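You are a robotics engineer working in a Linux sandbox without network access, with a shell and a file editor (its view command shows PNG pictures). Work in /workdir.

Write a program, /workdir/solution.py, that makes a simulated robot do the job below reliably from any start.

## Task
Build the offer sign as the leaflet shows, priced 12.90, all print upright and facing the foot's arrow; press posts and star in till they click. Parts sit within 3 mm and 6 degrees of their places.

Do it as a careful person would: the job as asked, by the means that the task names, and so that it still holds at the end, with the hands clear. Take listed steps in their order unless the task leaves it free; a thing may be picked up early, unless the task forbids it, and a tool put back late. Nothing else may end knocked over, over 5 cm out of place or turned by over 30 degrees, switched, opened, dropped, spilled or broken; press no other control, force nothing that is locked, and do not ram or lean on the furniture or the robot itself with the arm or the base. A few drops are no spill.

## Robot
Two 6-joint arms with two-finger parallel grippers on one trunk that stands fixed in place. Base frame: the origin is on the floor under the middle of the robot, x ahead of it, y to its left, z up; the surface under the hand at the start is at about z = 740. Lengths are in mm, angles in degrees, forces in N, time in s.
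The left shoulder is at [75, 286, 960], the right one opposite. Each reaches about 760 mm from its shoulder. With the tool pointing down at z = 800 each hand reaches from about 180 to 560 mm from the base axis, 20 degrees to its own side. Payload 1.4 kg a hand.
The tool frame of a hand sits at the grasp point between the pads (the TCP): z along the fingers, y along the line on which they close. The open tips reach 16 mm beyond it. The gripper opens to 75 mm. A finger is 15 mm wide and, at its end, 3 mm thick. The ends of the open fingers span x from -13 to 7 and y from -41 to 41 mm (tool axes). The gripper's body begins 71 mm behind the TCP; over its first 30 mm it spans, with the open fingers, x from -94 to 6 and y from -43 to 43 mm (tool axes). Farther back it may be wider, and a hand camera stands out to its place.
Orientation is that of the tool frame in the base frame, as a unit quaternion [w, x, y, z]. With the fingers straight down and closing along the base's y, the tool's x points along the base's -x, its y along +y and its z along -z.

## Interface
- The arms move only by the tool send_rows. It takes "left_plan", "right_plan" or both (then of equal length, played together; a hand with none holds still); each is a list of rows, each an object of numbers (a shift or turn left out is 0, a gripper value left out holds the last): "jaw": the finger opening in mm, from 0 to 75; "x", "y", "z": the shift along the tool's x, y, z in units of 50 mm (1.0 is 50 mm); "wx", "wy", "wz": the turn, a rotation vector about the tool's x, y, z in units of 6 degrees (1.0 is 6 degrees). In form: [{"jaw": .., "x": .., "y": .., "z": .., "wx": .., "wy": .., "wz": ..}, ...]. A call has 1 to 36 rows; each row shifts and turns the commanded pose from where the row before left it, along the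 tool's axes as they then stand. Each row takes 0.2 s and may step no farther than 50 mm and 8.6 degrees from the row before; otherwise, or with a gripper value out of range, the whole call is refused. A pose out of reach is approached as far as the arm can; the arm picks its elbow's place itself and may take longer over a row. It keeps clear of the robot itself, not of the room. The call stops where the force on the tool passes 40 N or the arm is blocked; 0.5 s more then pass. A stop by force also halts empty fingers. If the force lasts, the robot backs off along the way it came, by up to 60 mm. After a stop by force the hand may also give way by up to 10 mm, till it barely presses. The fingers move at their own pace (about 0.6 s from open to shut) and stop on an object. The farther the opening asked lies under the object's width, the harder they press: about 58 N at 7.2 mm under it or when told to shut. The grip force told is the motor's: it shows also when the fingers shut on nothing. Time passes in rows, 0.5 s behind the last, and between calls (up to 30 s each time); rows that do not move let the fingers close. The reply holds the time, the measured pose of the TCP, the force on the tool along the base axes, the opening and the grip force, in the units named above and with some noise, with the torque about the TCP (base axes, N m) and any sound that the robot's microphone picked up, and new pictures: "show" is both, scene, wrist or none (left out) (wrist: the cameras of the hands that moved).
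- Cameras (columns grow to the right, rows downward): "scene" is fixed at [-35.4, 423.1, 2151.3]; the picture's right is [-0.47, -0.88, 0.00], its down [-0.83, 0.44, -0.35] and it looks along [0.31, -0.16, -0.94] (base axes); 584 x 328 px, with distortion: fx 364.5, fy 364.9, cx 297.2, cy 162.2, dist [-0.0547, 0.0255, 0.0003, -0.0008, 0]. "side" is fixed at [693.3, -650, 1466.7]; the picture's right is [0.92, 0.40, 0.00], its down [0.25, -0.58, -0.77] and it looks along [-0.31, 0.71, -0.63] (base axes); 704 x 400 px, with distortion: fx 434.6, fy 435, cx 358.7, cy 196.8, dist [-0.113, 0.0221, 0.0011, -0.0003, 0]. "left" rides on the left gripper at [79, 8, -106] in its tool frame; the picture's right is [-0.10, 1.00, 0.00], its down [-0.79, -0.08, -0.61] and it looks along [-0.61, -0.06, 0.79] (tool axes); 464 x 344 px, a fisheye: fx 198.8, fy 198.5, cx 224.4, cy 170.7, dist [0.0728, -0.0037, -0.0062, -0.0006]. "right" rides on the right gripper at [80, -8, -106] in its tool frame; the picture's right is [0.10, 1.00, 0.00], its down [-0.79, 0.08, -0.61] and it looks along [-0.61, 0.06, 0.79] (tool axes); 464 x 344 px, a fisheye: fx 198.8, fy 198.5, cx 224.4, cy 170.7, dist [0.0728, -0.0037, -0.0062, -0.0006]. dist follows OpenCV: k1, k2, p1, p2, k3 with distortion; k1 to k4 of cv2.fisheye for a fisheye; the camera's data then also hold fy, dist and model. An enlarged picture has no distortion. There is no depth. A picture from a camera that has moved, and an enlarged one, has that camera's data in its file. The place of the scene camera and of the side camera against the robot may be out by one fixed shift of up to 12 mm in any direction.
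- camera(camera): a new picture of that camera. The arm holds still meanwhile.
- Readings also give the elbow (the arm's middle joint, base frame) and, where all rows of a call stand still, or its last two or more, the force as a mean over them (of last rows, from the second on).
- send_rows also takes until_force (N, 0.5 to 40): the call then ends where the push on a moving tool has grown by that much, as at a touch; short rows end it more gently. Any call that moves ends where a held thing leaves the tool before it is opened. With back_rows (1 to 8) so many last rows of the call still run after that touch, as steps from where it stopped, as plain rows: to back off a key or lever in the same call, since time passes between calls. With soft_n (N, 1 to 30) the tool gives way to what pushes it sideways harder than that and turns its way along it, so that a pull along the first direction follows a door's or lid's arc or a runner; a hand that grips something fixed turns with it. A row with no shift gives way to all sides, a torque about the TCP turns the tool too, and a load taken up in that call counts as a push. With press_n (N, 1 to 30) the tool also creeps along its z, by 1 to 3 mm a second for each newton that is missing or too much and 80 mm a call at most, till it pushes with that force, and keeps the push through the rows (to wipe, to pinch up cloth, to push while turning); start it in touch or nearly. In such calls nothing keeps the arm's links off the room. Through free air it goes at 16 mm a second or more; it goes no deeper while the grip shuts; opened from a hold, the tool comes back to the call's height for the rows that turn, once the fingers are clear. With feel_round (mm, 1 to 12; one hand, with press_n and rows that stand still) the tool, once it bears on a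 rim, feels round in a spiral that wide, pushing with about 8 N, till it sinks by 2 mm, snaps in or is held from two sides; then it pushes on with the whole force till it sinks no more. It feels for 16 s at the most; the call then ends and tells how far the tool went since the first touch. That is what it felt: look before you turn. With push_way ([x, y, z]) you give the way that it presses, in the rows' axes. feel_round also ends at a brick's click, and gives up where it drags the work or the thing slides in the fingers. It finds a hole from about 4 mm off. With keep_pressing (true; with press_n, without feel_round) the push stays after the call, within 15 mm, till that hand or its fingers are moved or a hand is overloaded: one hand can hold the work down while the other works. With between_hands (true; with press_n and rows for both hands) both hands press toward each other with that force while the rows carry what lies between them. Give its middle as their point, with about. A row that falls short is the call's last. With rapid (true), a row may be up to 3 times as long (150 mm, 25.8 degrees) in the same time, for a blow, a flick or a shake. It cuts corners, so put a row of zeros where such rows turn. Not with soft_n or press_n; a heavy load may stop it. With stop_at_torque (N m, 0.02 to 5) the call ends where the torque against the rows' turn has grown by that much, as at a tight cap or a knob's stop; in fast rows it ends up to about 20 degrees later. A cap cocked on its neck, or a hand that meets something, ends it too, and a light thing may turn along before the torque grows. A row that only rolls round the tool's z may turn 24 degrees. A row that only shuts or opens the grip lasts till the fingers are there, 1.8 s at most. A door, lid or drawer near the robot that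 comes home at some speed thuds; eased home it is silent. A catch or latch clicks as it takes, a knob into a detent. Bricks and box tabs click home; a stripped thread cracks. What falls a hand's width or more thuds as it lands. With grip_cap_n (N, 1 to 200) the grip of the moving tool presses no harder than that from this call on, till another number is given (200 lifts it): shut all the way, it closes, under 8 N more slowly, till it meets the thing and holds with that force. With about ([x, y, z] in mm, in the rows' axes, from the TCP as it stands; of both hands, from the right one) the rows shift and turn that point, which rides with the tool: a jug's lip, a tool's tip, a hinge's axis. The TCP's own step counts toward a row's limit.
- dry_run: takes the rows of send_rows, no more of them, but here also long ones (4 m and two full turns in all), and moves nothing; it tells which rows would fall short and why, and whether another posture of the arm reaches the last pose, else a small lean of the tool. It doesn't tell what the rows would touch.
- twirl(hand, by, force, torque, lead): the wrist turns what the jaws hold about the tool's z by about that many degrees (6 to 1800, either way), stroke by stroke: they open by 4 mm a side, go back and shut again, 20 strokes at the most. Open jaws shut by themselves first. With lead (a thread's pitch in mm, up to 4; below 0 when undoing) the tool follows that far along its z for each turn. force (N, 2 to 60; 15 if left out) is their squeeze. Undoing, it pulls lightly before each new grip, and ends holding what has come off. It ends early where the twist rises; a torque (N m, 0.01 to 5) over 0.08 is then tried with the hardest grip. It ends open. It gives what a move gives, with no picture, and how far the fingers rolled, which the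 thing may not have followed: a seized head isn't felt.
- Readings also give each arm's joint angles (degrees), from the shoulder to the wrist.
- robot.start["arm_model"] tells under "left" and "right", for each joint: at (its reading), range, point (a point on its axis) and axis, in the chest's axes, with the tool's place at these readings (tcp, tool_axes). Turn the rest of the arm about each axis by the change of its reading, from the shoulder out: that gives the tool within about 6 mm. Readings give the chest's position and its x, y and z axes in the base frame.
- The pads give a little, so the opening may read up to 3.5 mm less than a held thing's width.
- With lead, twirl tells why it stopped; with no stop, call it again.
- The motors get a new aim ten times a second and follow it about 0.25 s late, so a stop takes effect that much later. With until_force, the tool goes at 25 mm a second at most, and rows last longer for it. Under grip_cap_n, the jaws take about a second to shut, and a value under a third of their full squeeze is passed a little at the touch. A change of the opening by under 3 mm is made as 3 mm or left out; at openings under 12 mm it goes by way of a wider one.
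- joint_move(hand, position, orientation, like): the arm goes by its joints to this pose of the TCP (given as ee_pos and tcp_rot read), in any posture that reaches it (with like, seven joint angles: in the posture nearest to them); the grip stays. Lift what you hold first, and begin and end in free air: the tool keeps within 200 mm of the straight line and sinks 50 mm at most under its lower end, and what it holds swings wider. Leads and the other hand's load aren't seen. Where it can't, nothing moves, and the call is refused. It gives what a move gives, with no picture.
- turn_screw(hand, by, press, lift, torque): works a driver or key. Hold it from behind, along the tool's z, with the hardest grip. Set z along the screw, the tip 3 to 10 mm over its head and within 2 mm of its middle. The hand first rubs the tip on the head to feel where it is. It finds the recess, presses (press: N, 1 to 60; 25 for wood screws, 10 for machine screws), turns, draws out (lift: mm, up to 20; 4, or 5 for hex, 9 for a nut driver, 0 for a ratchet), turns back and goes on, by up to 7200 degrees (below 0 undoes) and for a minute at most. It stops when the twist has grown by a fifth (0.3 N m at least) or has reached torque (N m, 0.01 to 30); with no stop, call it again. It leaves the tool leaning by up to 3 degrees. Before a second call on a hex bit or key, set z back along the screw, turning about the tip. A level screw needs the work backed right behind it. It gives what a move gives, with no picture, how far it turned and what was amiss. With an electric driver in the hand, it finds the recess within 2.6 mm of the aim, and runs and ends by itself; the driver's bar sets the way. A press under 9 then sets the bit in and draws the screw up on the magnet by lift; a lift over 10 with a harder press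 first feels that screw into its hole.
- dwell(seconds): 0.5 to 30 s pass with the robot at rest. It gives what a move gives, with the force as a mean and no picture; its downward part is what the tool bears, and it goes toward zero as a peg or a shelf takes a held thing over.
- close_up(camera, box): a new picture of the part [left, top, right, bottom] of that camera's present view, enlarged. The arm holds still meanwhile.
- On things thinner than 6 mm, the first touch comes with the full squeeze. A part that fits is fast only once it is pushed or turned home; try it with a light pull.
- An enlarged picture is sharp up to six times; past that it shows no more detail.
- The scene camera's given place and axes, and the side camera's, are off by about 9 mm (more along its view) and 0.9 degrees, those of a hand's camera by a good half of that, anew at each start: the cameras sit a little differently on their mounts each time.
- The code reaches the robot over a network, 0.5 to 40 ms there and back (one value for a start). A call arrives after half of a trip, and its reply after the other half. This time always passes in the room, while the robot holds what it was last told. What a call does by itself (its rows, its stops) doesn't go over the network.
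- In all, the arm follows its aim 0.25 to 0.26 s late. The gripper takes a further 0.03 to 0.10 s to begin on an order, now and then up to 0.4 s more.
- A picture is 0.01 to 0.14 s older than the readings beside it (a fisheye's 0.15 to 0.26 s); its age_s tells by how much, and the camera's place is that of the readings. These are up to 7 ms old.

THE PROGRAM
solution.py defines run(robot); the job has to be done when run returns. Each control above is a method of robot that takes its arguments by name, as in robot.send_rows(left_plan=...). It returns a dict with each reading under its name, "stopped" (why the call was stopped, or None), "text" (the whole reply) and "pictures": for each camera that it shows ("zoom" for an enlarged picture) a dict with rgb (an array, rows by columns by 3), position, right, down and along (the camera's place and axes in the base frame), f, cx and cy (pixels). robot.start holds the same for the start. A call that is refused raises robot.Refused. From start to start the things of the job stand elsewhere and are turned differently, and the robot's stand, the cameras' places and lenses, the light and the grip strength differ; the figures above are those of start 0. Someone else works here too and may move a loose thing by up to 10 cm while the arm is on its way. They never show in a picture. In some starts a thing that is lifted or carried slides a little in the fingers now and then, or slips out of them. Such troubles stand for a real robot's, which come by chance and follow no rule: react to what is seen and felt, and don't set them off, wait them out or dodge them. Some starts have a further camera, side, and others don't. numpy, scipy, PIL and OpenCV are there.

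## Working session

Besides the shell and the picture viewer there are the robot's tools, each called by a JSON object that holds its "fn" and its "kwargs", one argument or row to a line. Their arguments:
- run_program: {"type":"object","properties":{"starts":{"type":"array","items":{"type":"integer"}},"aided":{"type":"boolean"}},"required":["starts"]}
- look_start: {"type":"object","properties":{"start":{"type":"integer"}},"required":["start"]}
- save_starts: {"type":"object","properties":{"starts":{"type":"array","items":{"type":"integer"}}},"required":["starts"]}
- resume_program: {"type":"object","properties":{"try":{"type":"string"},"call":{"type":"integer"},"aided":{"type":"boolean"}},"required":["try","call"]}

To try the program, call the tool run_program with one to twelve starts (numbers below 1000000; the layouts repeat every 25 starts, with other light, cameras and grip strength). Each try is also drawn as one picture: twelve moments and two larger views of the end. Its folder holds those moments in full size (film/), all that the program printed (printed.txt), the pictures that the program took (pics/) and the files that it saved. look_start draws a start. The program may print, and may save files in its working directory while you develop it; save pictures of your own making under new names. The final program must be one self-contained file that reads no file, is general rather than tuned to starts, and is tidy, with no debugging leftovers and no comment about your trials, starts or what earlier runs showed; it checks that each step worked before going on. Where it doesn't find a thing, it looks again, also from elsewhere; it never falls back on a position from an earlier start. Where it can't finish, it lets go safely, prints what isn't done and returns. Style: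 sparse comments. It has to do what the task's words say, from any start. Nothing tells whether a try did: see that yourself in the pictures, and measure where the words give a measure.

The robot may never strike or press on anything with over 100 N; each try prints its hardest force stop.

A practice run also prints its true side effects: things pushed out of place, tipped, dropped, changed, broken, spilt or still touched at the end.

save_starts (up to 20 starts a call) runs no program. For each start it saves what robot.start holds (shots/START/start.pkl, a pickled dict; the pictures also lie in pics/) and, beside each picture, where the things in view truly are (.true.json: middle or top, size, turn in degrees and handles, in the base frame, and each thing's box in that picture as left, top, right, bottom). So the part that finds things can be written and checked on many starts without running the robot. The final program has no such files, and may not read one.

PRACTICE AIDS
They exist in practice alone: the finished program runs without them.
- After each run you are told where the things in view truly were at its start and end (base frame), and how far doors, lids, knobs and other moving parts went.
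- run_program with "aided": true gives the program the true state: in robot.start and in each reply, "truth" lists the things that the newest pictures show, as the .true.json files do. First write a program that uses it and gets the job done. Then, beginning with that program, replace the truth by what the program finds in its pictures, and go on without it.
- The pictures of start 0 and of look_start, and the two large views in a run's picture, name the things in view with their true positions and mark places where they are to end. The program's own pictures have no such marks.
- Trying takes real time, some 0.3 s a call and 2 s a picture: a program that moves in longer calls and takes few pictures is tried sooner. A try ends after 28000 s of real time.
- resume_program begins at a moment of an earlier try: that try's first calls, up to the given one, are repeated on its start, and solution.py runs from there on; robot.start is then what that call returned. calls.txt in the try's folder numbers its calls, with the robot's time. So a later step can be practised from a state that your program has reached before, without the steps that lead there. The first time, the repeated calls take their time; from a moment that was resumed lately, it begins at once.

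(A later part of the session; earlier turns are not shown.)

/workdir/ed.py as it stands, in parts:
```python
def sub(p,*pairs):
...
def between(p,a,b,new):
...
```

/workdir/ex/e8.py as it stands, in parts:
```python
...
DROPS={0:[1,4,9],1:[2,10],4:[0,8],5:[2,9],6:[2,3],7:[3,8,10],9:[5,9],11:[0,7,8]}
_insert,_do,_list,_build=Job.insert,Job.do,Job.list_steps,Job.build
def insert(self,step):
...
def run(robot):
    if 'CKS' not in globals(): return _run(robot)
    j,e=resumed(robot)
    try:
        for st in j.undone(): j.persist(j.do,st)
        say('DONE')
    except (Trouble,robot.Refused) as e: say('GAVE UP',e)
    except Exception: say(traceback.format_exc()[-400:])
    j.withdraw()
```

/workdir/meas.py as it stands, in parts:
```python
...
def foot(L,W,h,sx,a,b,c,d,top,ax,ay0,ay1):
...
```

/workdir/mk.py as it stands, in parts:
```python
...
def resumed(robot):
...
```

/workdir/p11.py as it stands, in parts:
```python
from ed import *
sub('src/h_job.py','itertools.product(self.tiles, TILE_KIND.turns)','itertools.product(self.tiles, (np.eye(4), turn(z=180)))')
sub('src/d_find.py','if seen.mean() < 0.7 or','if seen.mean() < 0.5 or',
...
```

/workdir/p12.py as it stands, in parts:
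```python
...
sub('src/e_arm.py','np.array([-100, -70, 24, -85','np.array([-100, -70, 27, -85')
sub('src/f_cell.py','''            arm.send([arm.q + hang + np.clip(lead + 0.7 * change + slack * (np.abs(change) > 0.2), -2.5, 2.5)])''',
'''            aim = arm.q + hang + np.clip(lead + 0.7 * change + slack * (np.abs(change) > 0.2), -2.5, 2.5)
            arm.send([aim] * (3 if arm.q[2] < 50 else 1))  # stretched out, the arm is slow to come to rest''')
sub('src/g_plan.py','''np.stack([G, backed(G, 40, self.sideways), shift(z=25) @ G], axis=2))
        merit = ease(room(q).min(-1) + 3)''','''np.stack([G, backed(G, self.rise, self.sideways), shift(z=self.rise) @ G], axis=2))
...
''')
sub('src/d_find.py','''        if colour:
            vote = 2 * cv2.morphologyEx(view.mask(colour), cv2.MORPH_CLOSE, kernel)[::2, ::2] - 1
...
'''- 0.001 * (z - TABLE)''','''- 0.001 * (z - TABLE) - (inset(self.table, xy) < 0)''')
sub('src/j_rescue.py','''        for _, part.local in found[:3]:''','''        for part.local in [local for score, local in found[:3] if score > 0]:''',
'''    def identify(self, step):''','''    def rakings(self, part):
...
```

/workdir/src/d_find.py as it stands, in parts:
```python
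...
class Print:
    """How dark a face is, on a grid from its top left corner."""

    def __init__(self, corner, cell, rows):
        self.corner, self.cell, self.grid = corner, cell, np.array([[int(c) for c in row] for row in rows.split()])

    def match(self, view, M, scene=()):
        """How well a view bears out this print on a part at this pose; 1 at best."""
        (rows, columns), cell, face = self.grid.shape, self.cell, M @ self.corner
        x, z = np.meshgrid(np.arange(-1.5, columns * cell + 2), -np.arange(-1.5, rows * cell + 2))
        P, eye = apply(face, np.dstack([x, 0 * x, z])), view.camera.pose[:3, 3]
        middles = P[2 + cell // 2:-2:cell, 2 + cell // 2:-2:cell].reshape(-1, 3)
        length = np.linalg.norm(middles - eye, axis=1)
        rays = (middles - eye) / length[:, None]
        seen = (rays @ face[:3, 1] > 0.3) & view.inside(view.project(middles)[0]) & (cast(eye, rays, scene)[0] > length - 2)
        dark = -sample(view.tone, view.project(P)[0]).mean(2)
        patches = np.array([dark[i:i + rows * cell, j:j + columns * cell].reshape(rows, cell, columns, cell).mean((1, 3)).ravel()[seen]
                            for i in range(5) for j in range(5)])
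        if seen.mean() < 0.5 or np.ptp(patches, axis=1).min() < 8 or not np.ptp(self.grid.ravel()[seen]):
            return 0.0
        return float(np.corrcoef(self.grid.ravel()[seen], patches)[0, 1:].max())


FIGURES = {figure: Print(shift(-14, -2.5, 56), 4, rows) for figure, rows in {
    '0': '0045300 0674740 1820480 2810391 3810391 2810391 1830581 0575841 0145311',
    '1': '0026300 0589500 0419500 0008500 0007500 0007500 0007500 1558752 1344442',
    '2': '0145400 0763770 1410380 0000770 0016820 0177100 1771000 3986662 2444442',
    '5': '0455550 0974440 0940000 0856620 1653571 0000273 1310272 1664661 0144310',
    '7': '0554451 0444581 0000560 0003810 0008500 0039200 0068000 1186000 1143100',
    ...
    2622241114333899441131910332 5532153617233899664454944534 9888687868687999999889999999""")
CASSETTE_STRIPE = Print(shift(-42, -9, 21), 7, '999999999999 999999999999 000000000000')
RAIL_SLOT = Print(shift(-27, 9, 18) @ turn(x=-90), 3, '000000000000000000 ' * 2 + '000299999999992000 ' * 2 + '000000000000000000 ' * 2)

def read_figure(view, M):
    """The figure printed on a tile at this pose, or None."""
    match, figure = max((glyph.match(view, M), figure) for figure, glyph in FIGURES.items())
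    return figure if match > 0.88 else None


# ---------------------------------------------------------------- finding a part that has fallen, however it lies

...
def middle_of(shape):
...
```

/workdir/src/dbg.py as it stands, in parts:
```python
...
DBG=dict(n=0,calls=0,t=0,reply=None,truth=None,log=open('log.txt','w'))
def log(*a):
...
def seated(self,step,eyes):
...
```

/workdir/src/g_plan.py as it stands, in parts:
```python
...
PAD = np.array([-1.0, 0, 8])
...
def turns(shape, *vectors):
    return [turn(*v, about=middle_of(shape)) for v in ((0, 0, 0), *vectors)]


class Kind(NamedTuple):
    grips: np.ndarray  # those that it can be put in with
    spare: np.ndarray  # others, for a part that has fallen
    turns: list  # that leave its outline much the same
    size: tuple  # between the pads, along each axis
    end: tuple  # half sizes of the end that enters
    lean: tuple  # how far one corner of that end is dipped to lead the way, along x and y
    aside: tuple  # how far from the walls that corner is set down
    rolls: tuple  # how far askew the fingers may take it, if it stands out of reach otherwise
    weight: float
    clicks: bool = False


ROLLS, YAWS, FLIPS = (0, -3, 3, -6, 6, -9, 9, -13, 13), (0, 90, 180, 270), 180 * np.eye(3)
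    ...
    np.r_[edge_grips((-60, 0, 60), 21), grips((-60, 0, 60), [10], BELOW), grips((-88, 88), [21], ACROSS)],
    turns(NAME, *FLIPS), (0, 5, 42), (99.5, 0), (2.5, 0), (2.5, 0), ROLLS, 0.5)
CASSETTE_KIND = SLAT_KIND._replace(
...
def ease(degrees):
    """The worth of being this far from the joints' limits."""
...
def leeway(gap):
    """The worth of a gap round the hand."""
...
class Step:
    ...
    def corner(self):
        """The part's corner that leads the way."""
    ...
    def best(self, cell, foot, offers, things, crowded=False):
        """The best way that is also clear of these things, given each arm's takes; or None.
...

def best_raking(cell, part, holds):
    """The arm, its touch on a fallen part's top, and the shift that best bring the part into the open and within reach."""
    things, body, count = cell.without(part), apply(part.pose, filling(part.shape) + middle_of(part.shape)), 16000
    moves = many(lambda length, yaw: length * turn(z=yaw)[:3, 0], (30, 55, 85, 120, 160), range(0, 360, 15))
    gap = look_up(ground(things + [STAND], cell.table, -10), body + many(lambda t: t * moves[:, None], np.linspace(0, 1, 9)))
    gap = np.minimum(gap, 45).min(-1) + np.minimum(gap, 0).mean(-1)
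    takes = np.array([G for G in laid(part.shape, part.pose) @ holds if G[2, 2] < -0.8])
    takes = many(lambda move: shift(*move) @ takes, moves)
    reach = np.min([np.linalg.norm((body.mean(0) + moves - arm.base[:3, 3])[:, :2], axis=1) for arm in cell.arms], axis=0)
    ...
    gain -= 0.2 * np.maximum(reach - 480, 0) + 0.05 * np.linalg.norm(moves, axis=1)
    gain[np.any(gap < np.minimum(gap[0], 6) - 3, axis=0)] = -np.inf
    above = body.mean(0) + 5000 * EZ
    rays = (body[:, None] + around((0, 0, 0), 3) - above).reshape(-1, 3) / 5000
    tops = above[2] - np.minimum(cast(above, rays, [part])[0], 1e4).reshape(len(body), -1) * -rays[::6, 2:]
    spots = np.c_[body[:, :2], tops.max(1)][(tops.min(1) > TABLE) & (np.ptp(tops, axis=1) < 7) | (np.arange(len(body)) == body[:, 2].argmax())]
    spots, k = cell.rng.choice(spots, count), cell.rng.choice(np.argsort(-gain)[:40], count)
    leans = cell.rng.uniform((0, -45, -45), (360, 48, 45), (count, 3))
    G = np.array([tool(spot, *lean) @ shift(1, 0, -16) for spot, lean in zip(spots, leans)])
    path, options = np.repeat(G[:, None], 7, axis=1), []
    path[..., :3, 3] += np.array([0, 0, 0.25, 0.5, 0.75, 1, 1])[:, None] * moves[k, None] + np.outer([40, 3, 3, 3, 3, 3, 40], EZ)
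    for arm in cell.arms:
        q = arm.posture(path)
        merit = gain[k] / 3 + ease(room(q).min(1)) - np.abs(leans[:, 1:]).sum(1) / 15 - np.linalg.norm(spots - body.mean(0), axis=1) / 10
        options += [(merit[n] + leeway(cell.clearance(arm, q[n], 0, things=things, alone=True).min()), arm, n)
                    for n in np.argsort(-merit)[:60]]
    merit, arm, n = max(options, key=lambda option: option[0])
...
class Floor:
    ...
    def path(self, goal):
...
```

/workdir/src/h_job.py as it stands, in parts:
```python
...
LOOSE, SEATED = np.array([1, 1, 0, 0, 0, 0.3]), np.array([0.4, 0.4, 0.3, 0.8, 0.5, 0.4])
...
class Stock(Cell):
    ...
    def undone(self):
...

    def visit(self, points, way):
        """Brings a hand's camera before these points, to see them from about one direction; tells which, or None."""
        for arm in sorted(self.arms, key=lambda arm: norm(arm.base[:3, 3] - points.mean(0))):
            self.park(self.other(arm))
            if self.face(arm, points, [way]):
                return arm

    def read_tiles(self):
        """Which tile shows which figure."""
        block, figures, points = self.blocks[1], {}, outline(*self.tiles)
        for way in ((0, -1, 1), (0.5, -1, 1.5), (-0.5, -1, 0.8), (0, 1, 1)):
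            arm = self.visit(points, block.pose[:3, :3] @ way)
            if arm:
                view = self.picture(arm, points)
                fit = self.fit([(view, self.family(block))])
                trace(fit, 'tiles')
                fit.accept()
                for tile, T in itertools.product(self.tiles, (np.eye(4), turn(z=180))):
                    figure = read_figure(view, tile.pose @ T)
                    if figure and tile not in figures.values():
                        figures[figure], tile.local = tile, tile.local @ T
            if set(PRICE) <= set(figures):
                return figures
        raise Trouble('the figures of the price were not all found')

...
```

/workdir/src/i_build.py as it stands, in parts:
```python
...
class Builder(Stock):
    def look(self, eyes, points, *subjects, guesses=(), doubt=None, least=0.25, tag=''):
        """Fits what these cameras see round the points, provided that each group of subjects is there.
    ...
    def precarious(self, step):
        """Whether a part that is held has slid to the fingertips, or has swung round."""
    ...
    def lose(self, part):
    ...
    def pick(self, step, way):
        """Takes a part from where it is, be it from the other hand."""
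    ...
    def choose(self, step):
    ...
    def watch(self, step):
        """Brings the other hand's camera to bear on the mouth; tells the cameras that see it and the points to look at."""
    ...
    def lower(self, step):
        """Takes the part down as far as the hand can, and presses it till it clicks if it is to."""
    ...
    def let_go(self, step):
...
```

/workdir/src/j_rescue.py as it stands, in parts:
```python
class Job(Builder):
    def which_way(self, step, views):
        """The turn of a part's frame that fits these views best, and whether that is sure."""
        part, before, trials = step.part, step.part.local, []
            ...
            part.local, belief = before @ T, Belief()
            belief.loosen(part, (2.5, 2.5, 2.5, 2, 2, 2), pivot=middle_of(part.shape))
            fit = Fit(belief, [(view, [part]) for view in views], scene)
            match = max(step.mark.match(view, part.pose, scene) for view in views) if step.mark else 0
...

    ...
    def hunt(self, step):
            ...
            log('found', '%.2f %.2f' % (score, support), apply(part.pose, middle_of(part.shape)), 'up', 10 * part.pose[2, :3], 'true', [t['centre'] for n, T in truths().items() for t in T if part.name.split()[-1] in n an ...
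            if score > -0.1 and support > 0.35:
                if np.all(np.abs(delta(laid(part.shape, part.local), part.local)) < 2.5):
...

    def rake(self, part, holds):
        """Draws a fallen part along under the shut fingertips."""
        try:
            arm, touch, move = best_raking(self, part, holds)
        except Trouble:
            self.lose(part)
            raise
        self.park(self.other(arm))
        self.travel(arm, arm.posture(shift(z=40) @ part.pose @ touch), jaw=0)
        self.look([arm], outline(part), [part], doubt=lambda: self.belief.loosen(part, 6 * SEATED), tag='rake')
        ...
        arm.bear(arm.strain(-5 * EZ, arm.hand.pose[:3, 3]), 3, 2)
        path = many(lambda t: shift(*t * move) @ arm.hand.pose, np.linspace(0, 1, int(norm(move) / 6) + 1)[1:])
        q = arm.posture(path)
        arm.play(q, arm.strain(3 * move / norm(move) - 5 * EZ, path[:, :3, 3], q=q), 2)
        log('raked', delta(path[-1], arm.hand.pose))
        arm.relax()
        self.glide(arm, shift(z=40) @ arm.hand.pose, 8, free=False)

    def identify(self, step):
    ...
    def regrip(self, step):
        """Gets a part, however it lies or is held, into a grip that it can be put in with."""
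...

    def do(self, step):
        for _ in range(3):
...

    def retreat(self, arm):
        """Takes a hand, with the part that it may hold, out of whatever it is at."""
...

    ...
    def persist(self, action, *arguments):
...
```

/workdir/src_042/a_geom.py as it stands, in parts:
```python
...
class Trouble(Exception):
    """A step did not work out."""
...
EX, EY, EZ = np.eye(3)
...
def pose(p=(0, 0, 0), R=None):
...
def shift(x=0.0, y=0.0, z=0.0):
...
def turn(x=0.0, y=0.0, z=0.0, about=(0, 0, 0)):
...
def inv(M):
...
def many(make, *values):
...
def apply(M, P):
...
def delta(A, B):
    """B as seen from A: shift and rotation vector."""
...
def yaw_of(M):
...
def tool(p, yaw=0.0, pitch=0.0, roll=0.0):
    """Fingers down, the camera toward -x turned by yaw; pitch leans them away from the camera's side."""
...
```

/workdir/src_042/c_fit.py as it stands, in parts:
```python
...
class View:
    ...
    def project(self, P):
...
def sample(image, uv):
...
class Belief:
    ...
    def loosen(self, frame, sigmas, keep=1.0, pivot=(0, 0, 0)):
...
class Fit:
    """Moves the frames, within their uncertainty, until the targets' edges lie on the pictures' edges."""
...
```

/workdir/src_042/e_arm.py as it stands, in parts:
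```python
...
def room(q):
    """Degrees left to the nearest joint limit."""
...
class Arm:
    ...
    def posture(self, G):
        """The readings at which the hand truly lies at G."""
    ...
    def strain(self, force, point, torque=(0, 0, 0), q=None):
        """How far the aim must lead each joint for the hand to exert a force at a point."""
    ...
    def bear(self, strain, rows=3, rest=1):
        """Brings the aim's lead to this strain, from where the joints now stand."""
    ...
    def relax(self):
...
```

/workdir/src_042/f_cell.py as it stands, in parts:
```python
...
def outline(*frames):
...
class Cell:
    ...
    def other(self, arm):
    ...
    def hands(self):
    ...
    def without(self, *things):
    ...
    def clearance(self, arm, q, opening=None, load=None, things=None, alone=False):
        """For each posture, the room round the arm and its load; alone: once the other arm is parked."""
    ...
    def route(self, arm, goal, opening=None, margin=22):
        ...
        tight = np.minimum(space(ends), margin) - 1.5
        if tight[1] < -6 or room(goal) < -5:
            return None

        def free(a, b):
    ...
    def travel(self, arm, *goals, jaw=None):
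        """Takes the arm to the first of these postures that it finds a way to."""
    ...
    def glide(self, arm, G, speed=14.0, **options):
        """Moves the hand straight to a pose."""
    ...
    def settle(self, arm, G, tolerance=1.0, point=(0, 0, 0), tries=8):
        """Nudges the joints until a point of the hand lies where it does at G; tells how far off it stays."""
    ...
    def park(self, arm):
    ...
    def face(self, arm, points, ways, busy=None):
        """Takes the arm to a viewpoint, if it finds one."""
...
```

```bash
cd /workdir; awk -F'[][ ]' '$2>=351 && $2<=462' runs/044_start50/log.txt | sed -e "s/'head pan[^']*'//" | grep -v "None \[\]" | cut -c1-260 | head -70; ls runs/044_start50 | grep ck_ | head -30
```

```text
[351 731s]   fit#90 passed d2.8 leaf 73/73 post 67/58
[351 731s]     guesses [23.4 17.8 14.8 13.4 12.3]
[351 731s] in hand [-0.3 -0.1  1.2 -0.2  0.1 -0.1]
[351 731s]   holds left 87 off 1.3 direct 25 value 25
[351 731s] == post left m25 x0 z145 yaw-90 p0 r0 s0 [1. 1.]
[357 741s]   fit#92 hover d3.4 foot 70/61 slatb 78/71 names 66/47 heads 74/67 star 51/51 pricc 67/67 post 72/56 top  76/76 leaf 47/47
[357 741s]     guesses [ 16.7   4.6   7.2   5.2  -4.3  -5.7 -13.8]
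[357 741s] in hand [-0.3 -0.   1.5  0.   0.1 -0. ]
[366 750s]   fit#94 mouth d4.2 foot 74/69 slatb 71/71 post 69/49 pricc 66/66
[366 750s] hover 6 miss 4.9 seen [-0.3  0.9  0.3] at [-3.3 -7.2 -9.9] hand [-0.3  0.   1.7  0.   0.1  0.1]
[375 756s]   fit#96 mouth d4.7 foot 71/66 slatb 77/77 post 70/50 pricc 61/61
[375 756s] hover 6 miss 3.6 seen [ 0.1 -0.4  0.1] at [-3.5 -7.1 -9.8] hand [-0.3 -0.   1.6  0.   0.1  0.2]
[384 762s]   fit#98 mouth d2.8 foot 71/66 slatb 79/79 post 71/51 pricc 61/61
[384 762s] hover 6 miss 3.9 seen [ 0.1  0.1 -0. ] at [-3.5 -6.9 -9.8] hand [-0.3 -0.1  1.6  0.   0.1  0.2]
[385 765s]   guide -3 1 1 0 0 0 1.5 [-3.5 -6.4 -9.4] [-8.7  5.7 -0. ]
[390 769s]   fit#100 hover d1.7 foot 67/59 slatb 79/75 names 66/49 heads 68/57 star 41/41 pricc 68/68 post 73/50 top  77/77 leaf 42/42
[390 769s]     guesses [28.7 16.8 11.  13.   7.   3.4  1.3 -0.6 -0.9]
[390 769s] in hand [-0.3 -0.   1.3  0.1  0.1  0.2]
[399 777s]   fit#102 mouth d7.4 foot 68/68 slatb 70/70 post 72/38 pricc 56/56
[399 777s] hover 6 miss 3.2 seen [-1.3 -1.1 -2.5] at [-5.6 -0.2 -1.7] hand [-0.2  0.5  1.   0.4  0.1  0.2]
[408 783s]   fit#104 mouth d5.2 foot 52/34 slatb 38/37 post 68/30 pricc 59/56
[408 783s] hover 6 miss 0.5 seen [1.1 1.1 0.6] at [-2.5 -3.1 -5.1] hand [-0.2  0.5  0.9  0.4  0.1  0.2]
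[414 787s]   fit#106 mouth d3.3 foot 53/34 slatb 37/37 post 69/36 pricc 55/52
[414 787s] hover 6 miss 0.5 seen [-0.7 -0.1  0.7] at [-5.4 -4.1 -5.6] hand [-0.2  0.5  0.7  0.4  0.1  0.2]
[415 789s]   guide -3 1 1 0 0 0 1.5 [-3.8 -4.2  1.5] [-8.   5.9 -0.3]
[416 792s]   guide -6 0 1 0 1 1 2 [1.2 0.  6.9] [-8.1  5.8 -0.2]
[417 794s]   guide -7 0 0 0 0.8 0.8 2.5 [0.7 2.  9.5] [ 0.7  0.1 -0.1]
[418 796s]   guide -22 0 0 0 0 0 3 [0.5 0.2 9.7] [-0.1 -0.4 -0.2]
[419 798s] press 8 [ 0.   1.2  1.2 -1.9  0.2 -0. ] False most 51
[420 800s] press 13 [ 0.   1.9  1.9 -3.2  0.4 -0. ] False most 51
[421 801s] press 17 [ 0.   2.5  2.4 -4.1  0.4 -0. ] False most 51
[422 802s] press 20 [ 0.   2.9  2.9 -4.8  0.5 -0.1] False most 52
[423 804s] press 23 [ 0.   3.3  3.3 -5.4  0.6 -0.1] False most 52
[424 806s] press 26 [ 0.   3.8  3.8 -6.1  0.7 -0.1] False most 52
[430 813s]   fit#108 seated d6.0 foot 54/51 slatb 72/72 post 57/34 top  63/63 pricc 39/39
[430 813s]     guesses [ -3.6  -7.2 -15.6]
[430 813s] seated [ 0.1 -0.7  0.7 -1.4 -1.8 -0.3] [ 0.1 -0.7  0.7 -1.4 -1.8 -0.3]
[430 813s] == post left m25 x0 z145 yaw180 p0 r0 s0 [1. 1.]
[436 830s]   fit#110 near d2.3 foot 59/59 slatb 40/40 names 69/68 star 50/50 post 40/40 pricc 68/65 post 54/30
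[438 832s]   fit#111 close d3.2 foot 63/63 post 61/17
[441 836s] grasp miss [0.5 0.3 0.7 0.  0.2 0.2]
[442 837s] shut 17.5 [0.6 0.1 0.7 0.  0.2 0.1]
[446 851s]   guide -22 0 0 0 0 0 3 [-0.6 -0.7 21.3] [-0.1  0.3 -0.1]
[447 852s] press 8 [ 0.   1.1  1.4 -0.2  1.9 -0. ] False most 52
[448 854s] press 13 [ 0.   1.9  2.2 -0.3  3.2 -0. ] False most 51
[449 856s] press 17 [ 0.   2.4  2.9 -0.3  4.1 -0. ] False most 52
[450 857s] press 20 [ 0.   2.9  3.4 -0.4  4.8 -0. ] False most 52
[451 859s] press 23 [ 0.   3.3  3.9 -0.4  5.5 -0.1] False most 51
[452 860s] press 26 [ 0.   3.7  4.4 -0.6  6.3 -0. ] False most 51
[455 864s] tug 21.24770112414592 20.0069426357951
[462 873s]   fit#112 seated d3.7 foot 72/64 post 75/37 slatb 77/77 star 69/69 top  63/63 pricc 75/68
[462 873s] seated [-0.  0. -0. -0. -0. -0.] [-0.  0. -0. -0. -0. -0.]
[462 873s] == name slat left m20 x-50 z32 yaw-0 p20 r0 s18 [1. 0.]
ck_0138_step0.b64
ck_0190_step1.b64
ck_0252_hull01.b64
ck_0269_hull02.b64
ck_0462_step2.b64
ck_0498_step3.b64
ck_0533_step4.b64
ck_0594_hull03.b64
ck_0608_hull04.b64
ck_0679_step5.b64
ck_0731_step6.b64
ck_0788_step7.b64
ck_0840_step8.b64
ck_0879_step9.b64
ck_0940_hull05.b64
ck_0954_hull06.b64
o_022_stock_scene.jpg
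o_023_stock_scene.jpg
o_024_stock_scene.jpg
o_053_stock_scene.jpg
o_054_stock_scene.jpg
o_055_stock_scene.jpg
o_076_stock_scene.jpg
o_077_stock_scene.jpg
o_078_stock_scene.jpg
o_080_stock_scene.jpg
o_081_stock_scene.jpg
o_082_stock_scene.jpg
o_084_stock_scene.jpg
o_085_stock_scene.jpg
```

```bash
cd /workdir; ls runs/044_start50/ | grep -E "o_(10[6-9]|11[0-3]|12[12]|13[01]|179|18[01]|21[23])"; python3 mont.py v/m.png 3 0.75 runs/044_start50/o_106* runs/044_start50/o_107* runs/044_start50/o_108* runs/044_start50/o_109* runs/044_start50/o_112* runs/044_start50/o_113*; sed -n 415,462p runs/044_start50/calls.txt | cut -c1-200 | head -50
```

```text
o_106_mouth_left.jpg
o_107_mouth_right.jpg
o_108_seated_left.jpg
o_109_seated_right.jpg
o_110_near_left.jpg
o_111_close_left.jpg
o_112_seated_left.jpg
o_113_seated_right.jpg
o_121_seated_left.jpg
o_122_seated_right.jpg
o_130_seated_left.jpg
o_131_seated_right.jpg
o_179_seated_left.jpg
o_180_seated_right.jpg
o_181_near_right.jpg
o_212_seated_left.jpg
o_213_seated_right.jpg
415 789.4 s send_rows
416 791.7 s send_rows
417 794.0 s send_rows
418 796.4 s send_rows
419 797.9 s send_rows
420 799.5 s send_rows
421 801.0 s send_rows
422 802.5 s send_rows
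423 804.0 s send_rows
424 805.6 s send_rows
425 806.9 s send_rows
426 807.8 s send_rows
427 809.1 s send_rows
428 812.7 s send_rows
429 812.7 s close_up
430 812.7 s close_up
431 814.0 s joint_move
432 821.8 s send_rows
433 824.1 s send_rows
434 824.9 s joint_move
435 829.5 s send_rows
436 829.5 s close_up
437 831.9 s send_rows
438 831.9 s close_up
439 834.1 s send_rows
440 834.9 s send_rows
441 835.6 s send_rows
442 836.9 s send_rows
443 838.0 s joint_move
444 845.7 s send_rows
445 849.0 s send_rows
446 851.0 s send_rows
447 852.5 s send_rows
448 854.0 s send_rows
449 855.5 s send_rows
450 857.1 s send_rows
451 858.6 s send_rows
452 860.1 s send_rows
453 861.5 s send_rows
454 862.4 s send_rows
455 864.1 s send_rows
456 865.9 s send_rows
457 867.0 s send_rows
458 867.9 s send_rows
459 869.2 s send_rows
460 872.8 s send_rows
461 872.8 s close_up
462 872.8 s close_up
```

View /workdir/v/m.png

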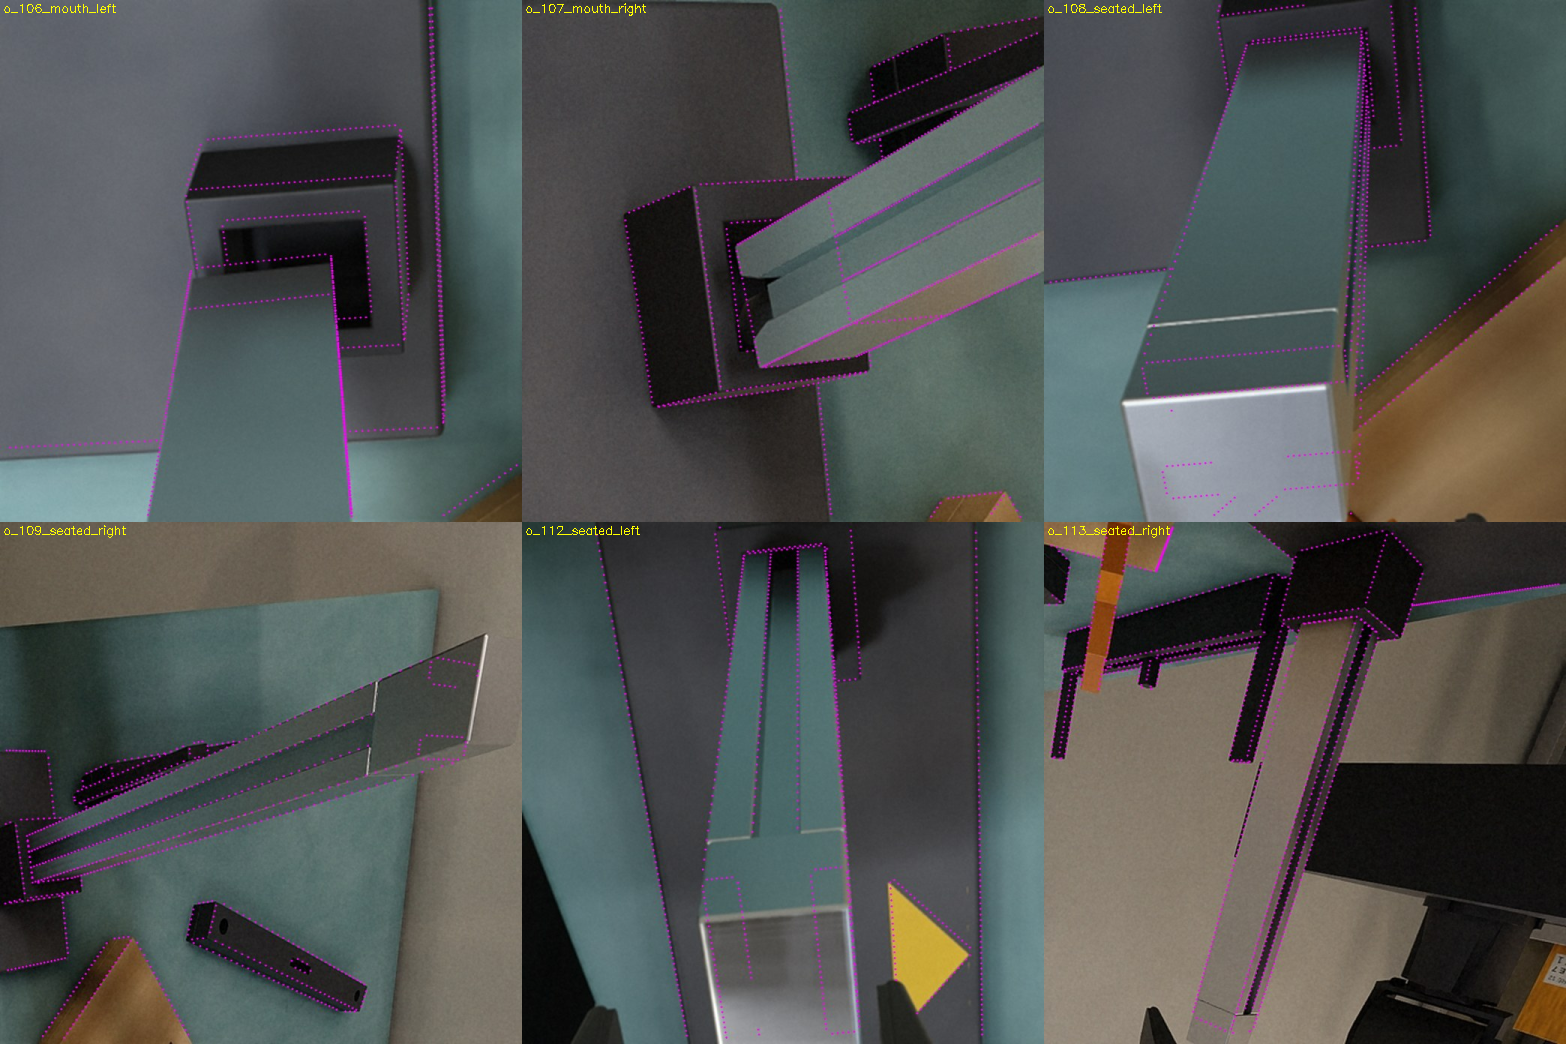

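```bash
cd /workdir; awk -F'[][ ]' '$2>=252 && $2<=351' runs/044_start50/log.txt | sed -e "s/'head pan[^']*'//" | grep -v "None \[\]" | grep -v stock | cut -c1-200 | head -40; grep -h -B1 "which way" runs/0{39,40,41,44}_start*/log.txt | grep "\[0 0 0 0\]" | cut -c1-120; ls runs/044_start50 | grep -E "o_0(6[5-9]|7[0-4])"
```

```text
[252 563s] hunt post ['0.72', '0.72', '0.13', '0.10'] place -0.46
[256 577s]   fit#64 tour d3.9 foot 39/39 slatb 54/54 leaf 59/59 post 62/49
[261 587s]   fit#65 tour d2.6 tileb 60/60 post 29/29
[265 592s]   fit#66 tour d2.7 leaf 82/82 post 30/30
[269 603s]   which way [-32.4  -7.  -11.8 -22.2] [0 0 0 0]
[269 603s]   fit#67 found d8.1 post 53/18
[269 603s] found 0.63 0.53 [585.9  -4.9 758.6] up [-10.    0.1  -0.1] true [[574.0, 6.0, 752.0]]
[269 603s] == lift right 250 m8 tilt 30
[273 616s]   fit#70 near d3.6 slatb 81/81 pricc 47/47 post 71/56
[275 617s]   fit#71 close d6.3 post 69/32
[278 622s] grasp miss [ 0.4  0.4  0.2 -0.1 -0.   0. ]
[279 623s] shut 17.5 [0.2 0.3 0.1 0.  0.  0.3]
[281 627s] lifted 17.5
[282 627s]   fit#72 held d1.4 slatb 80/80 post 67/59
[282 627s]     guesses [ 19.5  11.5 -10.5 -17.3]
[282 627s] in hand [-1.9 -0.1 -1.1 -0.   0.6 -0.1]
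[288 640s]   fit#73 show d2.7 tileb 75/75 tile 57/57 tile 43/43 tile 40/40 tile 51/51 postb 68/68 post 76/75 post 65/52 foot 71/67 slatb 83/83 names 60/60 star 55/55 top  83/78 pricc 76/73
[288 640s]     guesses [ 18.7  13.5   7.  -34.1   8.1  -9.7 -13.2]
[288 640s] in hand [ 0.2 -0.3 -0.7 -0.1 -0.3 -0.1]
[290 640s]   which way [ 20.4   0.4 -48.1 -53.5] [0 0 0 0]
[290 640s]   holds right 250 off 0.9 direct -inf value -7
[290 640s] == pass left 87 m36
[295 653s]   fit#75 offer d2.4 postb 77/59 post 63/46
[295 653s]     guesses [ 16.5   9.9   7.6   8.  -12.9]
[295 653s] in hand [-0.3 -0.3 -0.4 -0.  -0.3 -0.1]
[296 654s] TROUBLE the left arm found no free way 
[305 664s]   holds right 250 off 0.9 direct -inf value -7
[305 664s] == pass left 87 m36
[308 672s]   fit#79 offer d2.6 foot 52/52 slatb 87/85 names 71/71 star 69/69 top  81/81 leaf 48/34 post 63/56
[308 672s]     guesses [14.9 10.3 -5.5 -3.8 10.8  7.7 -3.3 -1.9 -0.8 -5.1]
[308 672s] in hand [ 0.1 -0.2 -0.5  0.  -0.3 -0.2]
[309 673s] TROUBLE the left arm found no free way 
[318 684s]   holds right 250 off 0.9 direct -inf value -7
[318 684s] == pass left 87 m36
[321 690s]   fit#83 offer d2.2 foot 25/25 slatb 84/84 tileb 83/83 post 67/54
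[321 690s]     guesses [19.3 14.  -4.5 -9.1  0.3  8.  -2.7]
[321 690s] in hand [ 2.3 -0.  -0.8  0.1 -0.3 -0.2]
[322 691s] TROUBLE the left arm found no free way 
[331 700s]   holds right 250 off 2.1 direct -inf value -7
[331 700s] == pass left 87 m37
[311 587s]   which way [-114.9 -124.4   18.1  -21.4] [0 0 0 0]
[331 627s]   which way [ 41.3  -2.1 -48.8 -48.6] [0 0 0 0]
[248 488s]   which way [-116.  -124.7   23.9    3.1] [0 0 0 0]
[270 526s]   which way [ 34.4   0.8  -9.1 -26.7] [0 0 0 0]
[248 491s]   which way [-21.8 -25.3 -10.9 -18.9] [0 0 0 0]
[275 545s]   which way [ 26.6 -10.  -39.6 -49.8] [0 0 0 0]
[296 581s]   which way [ 33.4  13.6 -52.  -66.4] [0 0 0 0]
[269 603s]   which way [-32.4  -7.  -11.8 -22.2] [0 0 0 0]
[290 640s]   which way [ 20.4   0.4 -48.1 -53.5] [0 0 0 0]
o_065_tour_right.jpg
o_066_tour_right.jpg
o_067_found_right.jpg
o_068_found_right.jpg
o_069_found_right.jpg
o_070_near_right.jpg
o_071_close_right.jpg
o_072_held_right.jpg
o_073_show_left.jpg
o_074_show_right.jpg
```

```bash
cd /workdir; python3 mont.py v/m.png 3 0.75 runs/044_start50/o_067* runs/044_start50/o_068* runs/044_start50/o_069* runs/044_start50/o_072* runs/044_start50/o_073* runs/044_start50/o_074*; cat t18.py; ls runs/044_start50/pics | head -5; ls runs/044_start50/pics | wc -l; ls -d runs/*/ | tail -40 | tr '\n' ' '
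```

```text
from t17 import *
for path in sys.argv[1:]:
    j,e,V=hull(path); t0=time.time(); H=Hull(e['shape'],j.things,j.table)
    for v in V: H.add(v,j.things)
    F=sorted(map(H.rest,H.seeds()),key=lambda f:-f[0])
    print(path,'%.0fs'%(time.time()-t0),[('%.2f'%s,apply(M,middle_of(e['shape'])).round().tolist()) for s,M in F[:4]])
000_left.json
000_left.png
000_right.json
000_right.png
000_scene.json
756
runs/037_start7/ runs/037_start9/ runs/038_start1/ runs/038_start12/ runs/038_start2/ runs/038_start3/ runs/038_start6/ runs/038_start8/ runs/039_start1/ runs/039_start12/ runs/039_start2/ runs/039_start3/ runs/039_start6/ runs/039_start8/ runs/040_start0/ runs/040_start10/ runs/040_start2/ runs/040_start3/ runs/040_start4/ runs/040_start6/ runs/040_start7/ runs/040_start8/ runs/041_start10/ runs/042_start28/ runs/042_start3/ runs/042_start30/ runs/042_start31/ runs/042_start33/ runs/042_start34/ runs/042_start36/ runs/042_start37/ runs/043_start37/ runs/044_start50/ runs/044_start51/ runs/044_start54/ runs/044_start55/ runs/044_start56/ runs/044_start57/ runs/044_start59/ runs/044_start61/ 
```

View /workdir/v/m.png

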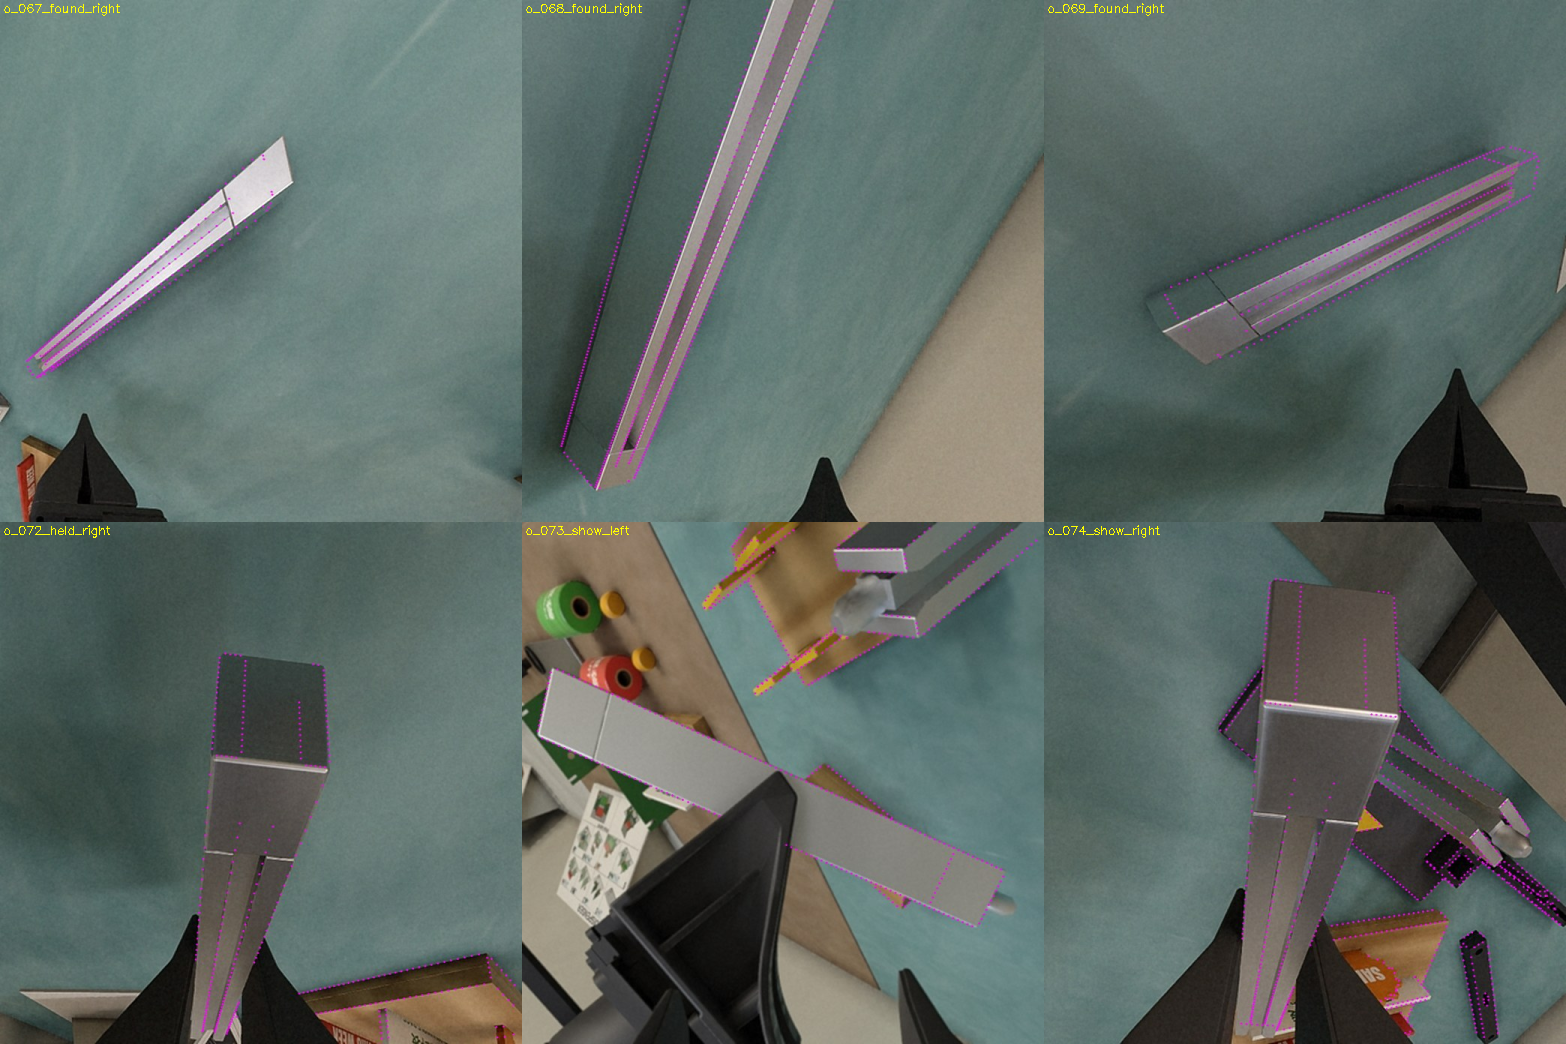

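```bash
cd /workdir; cat > /tmp/e1.py <<'EOF'
from ed import *
sub('src/g_plan.py',"return [turn(*v, about=middle_of(shape)) for v in ((0, 0, 0), *vectors)]","return [turn(*v, about=shape.boxes[0][0]) for v in ((0, 0, 0), *vectors)]",
"""    clicks: bool = False
""","""    clicks: bool = False
    jams: bool = False  # whether it slides down the posts' grooves
""",
"(2.5, 0), (2.5, 0), ROLLS, 0.5)","(2.5, 0), (2.5, 0), ROLLS, 0.5, jams=True)",
"""def best_raking(cell""",'''def tips_on(spot, *lean):
    return tool(spot, *lean) @ shift(1, 0, -16)


def best_push(cell, part):
    """The arm and its touch that best press down the higher end of a part between the posts, or None."""
    high, top = np.sign((inv(cell.foot.pose) @ part.pose)[2, 0]), 2 * part.shape.boxes[0][0][2]
    leans = np.array(list(itertools.product((15, 30, 45, 60), (75, 90, 105, 255, 270, 285), range(-30, 46, 15), range(-30, 31, 10))))
    touches, options = np.array([tips_on((high * x, 0, top), *lean) for x, *lean in leans]), []
    for arm in cell.arms:
        q = arm.posture(np.stack([shift(z=z) @ part.pose @ touches for z in (0, 40)], axis=1))
        merit = ease(room(q).min(1)) + leans[:, 0] / 15 - np.abs(leans[:, 2:]).sum(1) / 15
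        ks = np.flatnonzero(np.isfinite(merit))
        for k in ks[np.argsort(-merit[ks])[:400]]:
            gap = cell.clearance(arm, q[k], 0, things=cell.without(part), alone=True).min()
            options.append((merit[k] + 2 * leeway(gap / 2), arm, touches[k]))
    merit, *best = max(options, key=lambda option: option[0], default=(-np.inf,))
    log('== push', merit, best and (best[0].side, delta(tips_on((0, 0, top), 90), best[1])))
    return best if np.isfinite(merit) else None


def best_raking(cell''',
"G = np.array([tool(spot, *lean) @ shift(1, 0, -16) for spot, lean in zip(spots, leans)])","G = np.array([tips_on(spot, *lean) for spot, lean in zip(spots, leans)])")
sub('src/d_find.py','''    """How dark a face is, on a grid from its top left corner."""

    def __init__(self, corner, cell, rows):
        self.corner, self.cell, self.grid = corner, cell, np.array([[int(c) for c in row] for row in rows.split()])
''','''    """How dark a face is, on a grid from its top left corner; light: what red, green and blue count for."""

    def __init__(self, corner, cell, rows, light=(0.33, 0.33, 0.33)):
        self.corner, self.cell, self.light = corner, cell, np.array(light)
        self.grid = np.array([[int(c) for c in row] for row in rows.split()])
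''',"(rays @ face[:3, 1] > 0.3)","(rays @ face[:3, 1] > min(1.3 / cell, 0.3))",
"dark = -sample(view.tone, view.project(P)[0]).mean(2)","dark = -sample(view.tone, view.project(P)[0]) @ self.light",
"'999999999999 999999999999 000000000000')","'999999999999 999999999999 000000000000', (0.35, 0, -0.35))")
between('src/d_find.py',"def read_figure(view, M):","# ---------------------------------------------------------------- finding a part that has fallen",'''def read_figure(view, M):
    """How well the likeliest figure matches a tile at this pose, and that figure."""
    return max((glyph.match(view, M), figure) for figure, glyph in FIGURES.items())


''')
sub('src/h_job.py','''                for tile, T in itertools.product(self.tiles, (np.eye(4), turn(z=180))):
                    figure = read_figure(view, tile.pose @ T)
                    if figure and tile not in figures.values():
''','''                readings = [(*read_figure(view, tile.pose @ T), tile, T) for tile in self.tiles for T in (np.eye(4), turn(z=180))]
                log('figures', [(r[1], round(r[0], 2)) for r in readings if r[0] > 0.5])
                for match, figure, tile, T in sorted(readings, key=lambda reading: -reading[0]):
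                    if match > 0.88 and figure not in figures and tile not in figures.values():
''','''    def visit(self, points, way):
        """Brings a hand's camera before these points, to see them from about one direction; tells which, or None."""''','''    def visit(self, points, *ways):
        """Brings a hand's camera before these points, to see them from about one of these directions; tells which, or None."""''',
"if self.face(arm, points, [way]):\n                return arm","if self.face(arm, points, ways):\n                return arm")
sub('src/j_rescue.py',"belief.loosen(part, (2.5, 2.5, 2.5, 2, 2, 2), pivot=middle_of(part.shape))\n            fit = Fit(belief, [(view, [part]) for view in views], scene)",
"belief.loosen(part, (2.5, 2.5, 4, 2, 2, 2), pivot=middle_of(part.shape))\n            fit = Fit(belief, [(view, [part]) for view in views], scene, 600)",
"if score > -0.1 and support > 0.35:","if score > -0.1 and support + max(score, 0) / 3 > 0.38:",
'''    def rake(self, part, holds):''','''    def touch(self, arm, touch, part, force):
        """Presses the shut fingertips down on a part."""
        self.park(self.other(arm))
        self.travel(arm, arm.posture(shift(z=40) @ part.pose @ touch), jaw=0)
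        self.look([arm], outline(part), [part], doubt=lambda: self.belief.loosen(part, 6 * SEATED), tag='touch')
        self.glide(arm, shift(z=10) @ part.pose @ touch, 8, rest=2)
        self.settle(arm, shift(z=10) @ part.pose @ touch, 2, PAD, 3)
        self.glide(arm, part.pose @ touch, 5, free=False)
        arm.bear(arm.strain(-force * EZ, arm.hand.pose[:3, 3]), 3, 2)
        log('touch', delta(part.pose @ touch, arm.hand.pose))

    def lift_off(self, arm):
        arm.relax()
        self.glide(arm, shift(z=40) @ arm.hand.pose, 8, free=False)

    def push_home(self, step):
        """Frees a part that has jammed in the grooves; tells the cameras that see it then."""
        step.pressed += 1
        push = best_push(self, step.part)
        if push:
            self.touch(*push, step.part, 3 + 3 * step.pressed)
            self.lift_off(push[0])
        arm = self.visit(outline(step.part), *apply(turn(z=yaw_of(self.foot.pose)), [(0, 1, 0.6), (0, -1, 0.6)]))
        return [arm] if arm else []

    def rake(self, part, holds):''')
between('src/j_rescue.py',"        try:\n            arm, touch, move = best_raking","        path = many(lambda t: shift(*t * move)",'''        try:
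            arm, touch, move = best_raking(self, part, holds)
            self.touch(arm, touch, part, 5)
        finally:
            self.lose(part)
''')
sub('src/j_rescue.py','''        log('raked', delta(path[-1], arm.hand.pose))
        arm.relax()
        self.glide(arm, shift(z=40) @ arm.hand.pose, 8, free=False)
''','''        log('raked', delta(path[-1], arm.hand.pose))
        self.lift_off(arm)
''')
between('src/j_rescue.py',"    def do(self, step):","    def retreat(self, arm):",'''    def put_in(self, step):
        """Takes a part to its seat; tells the cameras that see it there, or none if it has not got so far."""
        if step.part in self.fallen or step.part.parent in self.hands() and self.precarious(step):
            self.regrip(step)
        way = self.choose(step)
        for remedy in (self.place_foot, lambda: self.regrip(step))[::-1 if step.part.parent in self.hands() else 1]:
            if way is None or way.merit < 0:
                remedy()
                way = self.choose(step)
        if step is not self.undone()[0]:
            return []
        if way is None:
            raise Trouble(f'no hand can bring the {step.part.name} to its seat')
        if way.arm.held is step.part:
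            step.way = way
        else:
            self.pick(step, way)
        eyes = self.watch(step)[0] if step.entered else self.insert(step)
        if eyes:
            self.lower(step)
            self.let_go(step)
        step.values[step.indices == way.index] -= 4  # should it come to another try
        return eyes

    def do(self, step):
        for _ in range(4):
            eyes = self.push_home(step) if step.entered and step.kind.jams and step.pressed < 3 else self.put_in(step)
            step.done = bool(eyes) and self.seated(step, eyes)
            if step is not next(iter(self.undone()), None):
                return
        raise Trouble(f'the {step.part.name} does not go home')

''')
sub('src/f_cell.py',"""        if tight[1] < -6 or room(goal) < -5:
""","""        if tight[1] < -6 or room(goal) < -5:
            log('   no route', tight, room(goal))
""")
sub('ex/e8.py',"""    j,e=resumed(robot)
""","""    j,e=resumed(robot); DBG['drops']=list(RDROPS); DBG['t']=e['t']; j.figures=e['figs']
""","""        for st in j.undone(): j.persist(j.do,st)
""","""        for _ in range(RSTEPS):
            if j.undone(): j.persist(j.do,j.undone()[0])
""","_insert,_do","RDROPS,RSTEPS=[],2\n_insert,_do")
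EOF
python3 /tmp/e1.py 2>&1 || (cp /tmp/e1.py . && python3 e1.py); ls runs/044_start61 | grep ck_; ls runs/044_start59 | grep ck_ | head -3; grep -n "which way" runs/044_start59/log.txt | head
```

```text
ck_0088_step0.b64
ck_0199_step1.b64
ck_0272_step2.b64
o_019_stock_scene.jpg
o_020_stock_scene.jpg
o_021_stock_scene.jpg
o_028_stock_scene.jpg
o_029_stock_scene.jpg
o_030_stock_scene.jpg
o_074_stock_scene.jpg
o_075_stock_scene.jpg
o_076_stock_scene.jpg
o_077_stock_scene.jpg
o_078_stock_scene.jpg
o_079_stock_scene.jpg
o_080_stock_scene.jpg
o_081_stock_scene.jpg
o_082_stock_scene.jpg
o_083_stock_scene.jpg
o_084_stock_scene.jpg
o_085_stock_scene.jpg
o_086_stock_scene.jpg
o_087_stock_scene.jpg
o_088_stock_scene.jpg
o_089_stock_scene.jpg
o_090_stock_scene.jpg
o_091_stock_scene.jpg
ck_0133_step0.b64
ck_0191_step1.b64
ck_0260_step2.b64
15:[47 106s]   which way [19.2  8.2  8.3  8.2] [70.9  0.  24.5  0. ]
17:[51 110s]   which way [67.5 67.6] [0. 0.]
19:[55 117s]   which way [66.8 69.1] [ 0.  62.3]
21:[59 124s]   which way [41.8  7.4  7.4  7.4] [94.3  0.  59.4  0. ]
23:[63 129s]   which way [62.6 -3.4 19.3 -2.4] [88.7  0.   0.   0. ]
221:[470 952s]   which way [69.3 32.4 32.4 32.5] [96.8  0.  32.7  0. ]
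238:[524 1056s]   which way [70.6 33.9 34.4 34.1] [96.4  0.  28.4  0. ]
256:[587 1192s]   which way [33.7 33.7 71.2 33.7] [28.2  0.  97.8  0. ]
271:[611 1251s]   which way [51.7 17.9 17.8 17.9] [93.8  0.  26.9  0. ]
394:[885 1689s]   which way [-29.9  20.5 -29.9  83.4] [29.5  0.   0.  98. ]
```

```bash
cd /workdir; rm -f e1.py; grep -c "def push_home" src/j_rescue.py; sed -i 's/^RDROPS,RSTEPS=.*/RDROPS,RSTEPS=[1],1/' ex/e8.py; python3 mk.py src/dbg.py ex/e8.py 044_start61:step2 044_start50:step1
```

```text
1
['/workdir/runs/044_start61/ck_0272_step2.b64', '/workdir/runs/044_start50/ck_0190_step1.b64']
```

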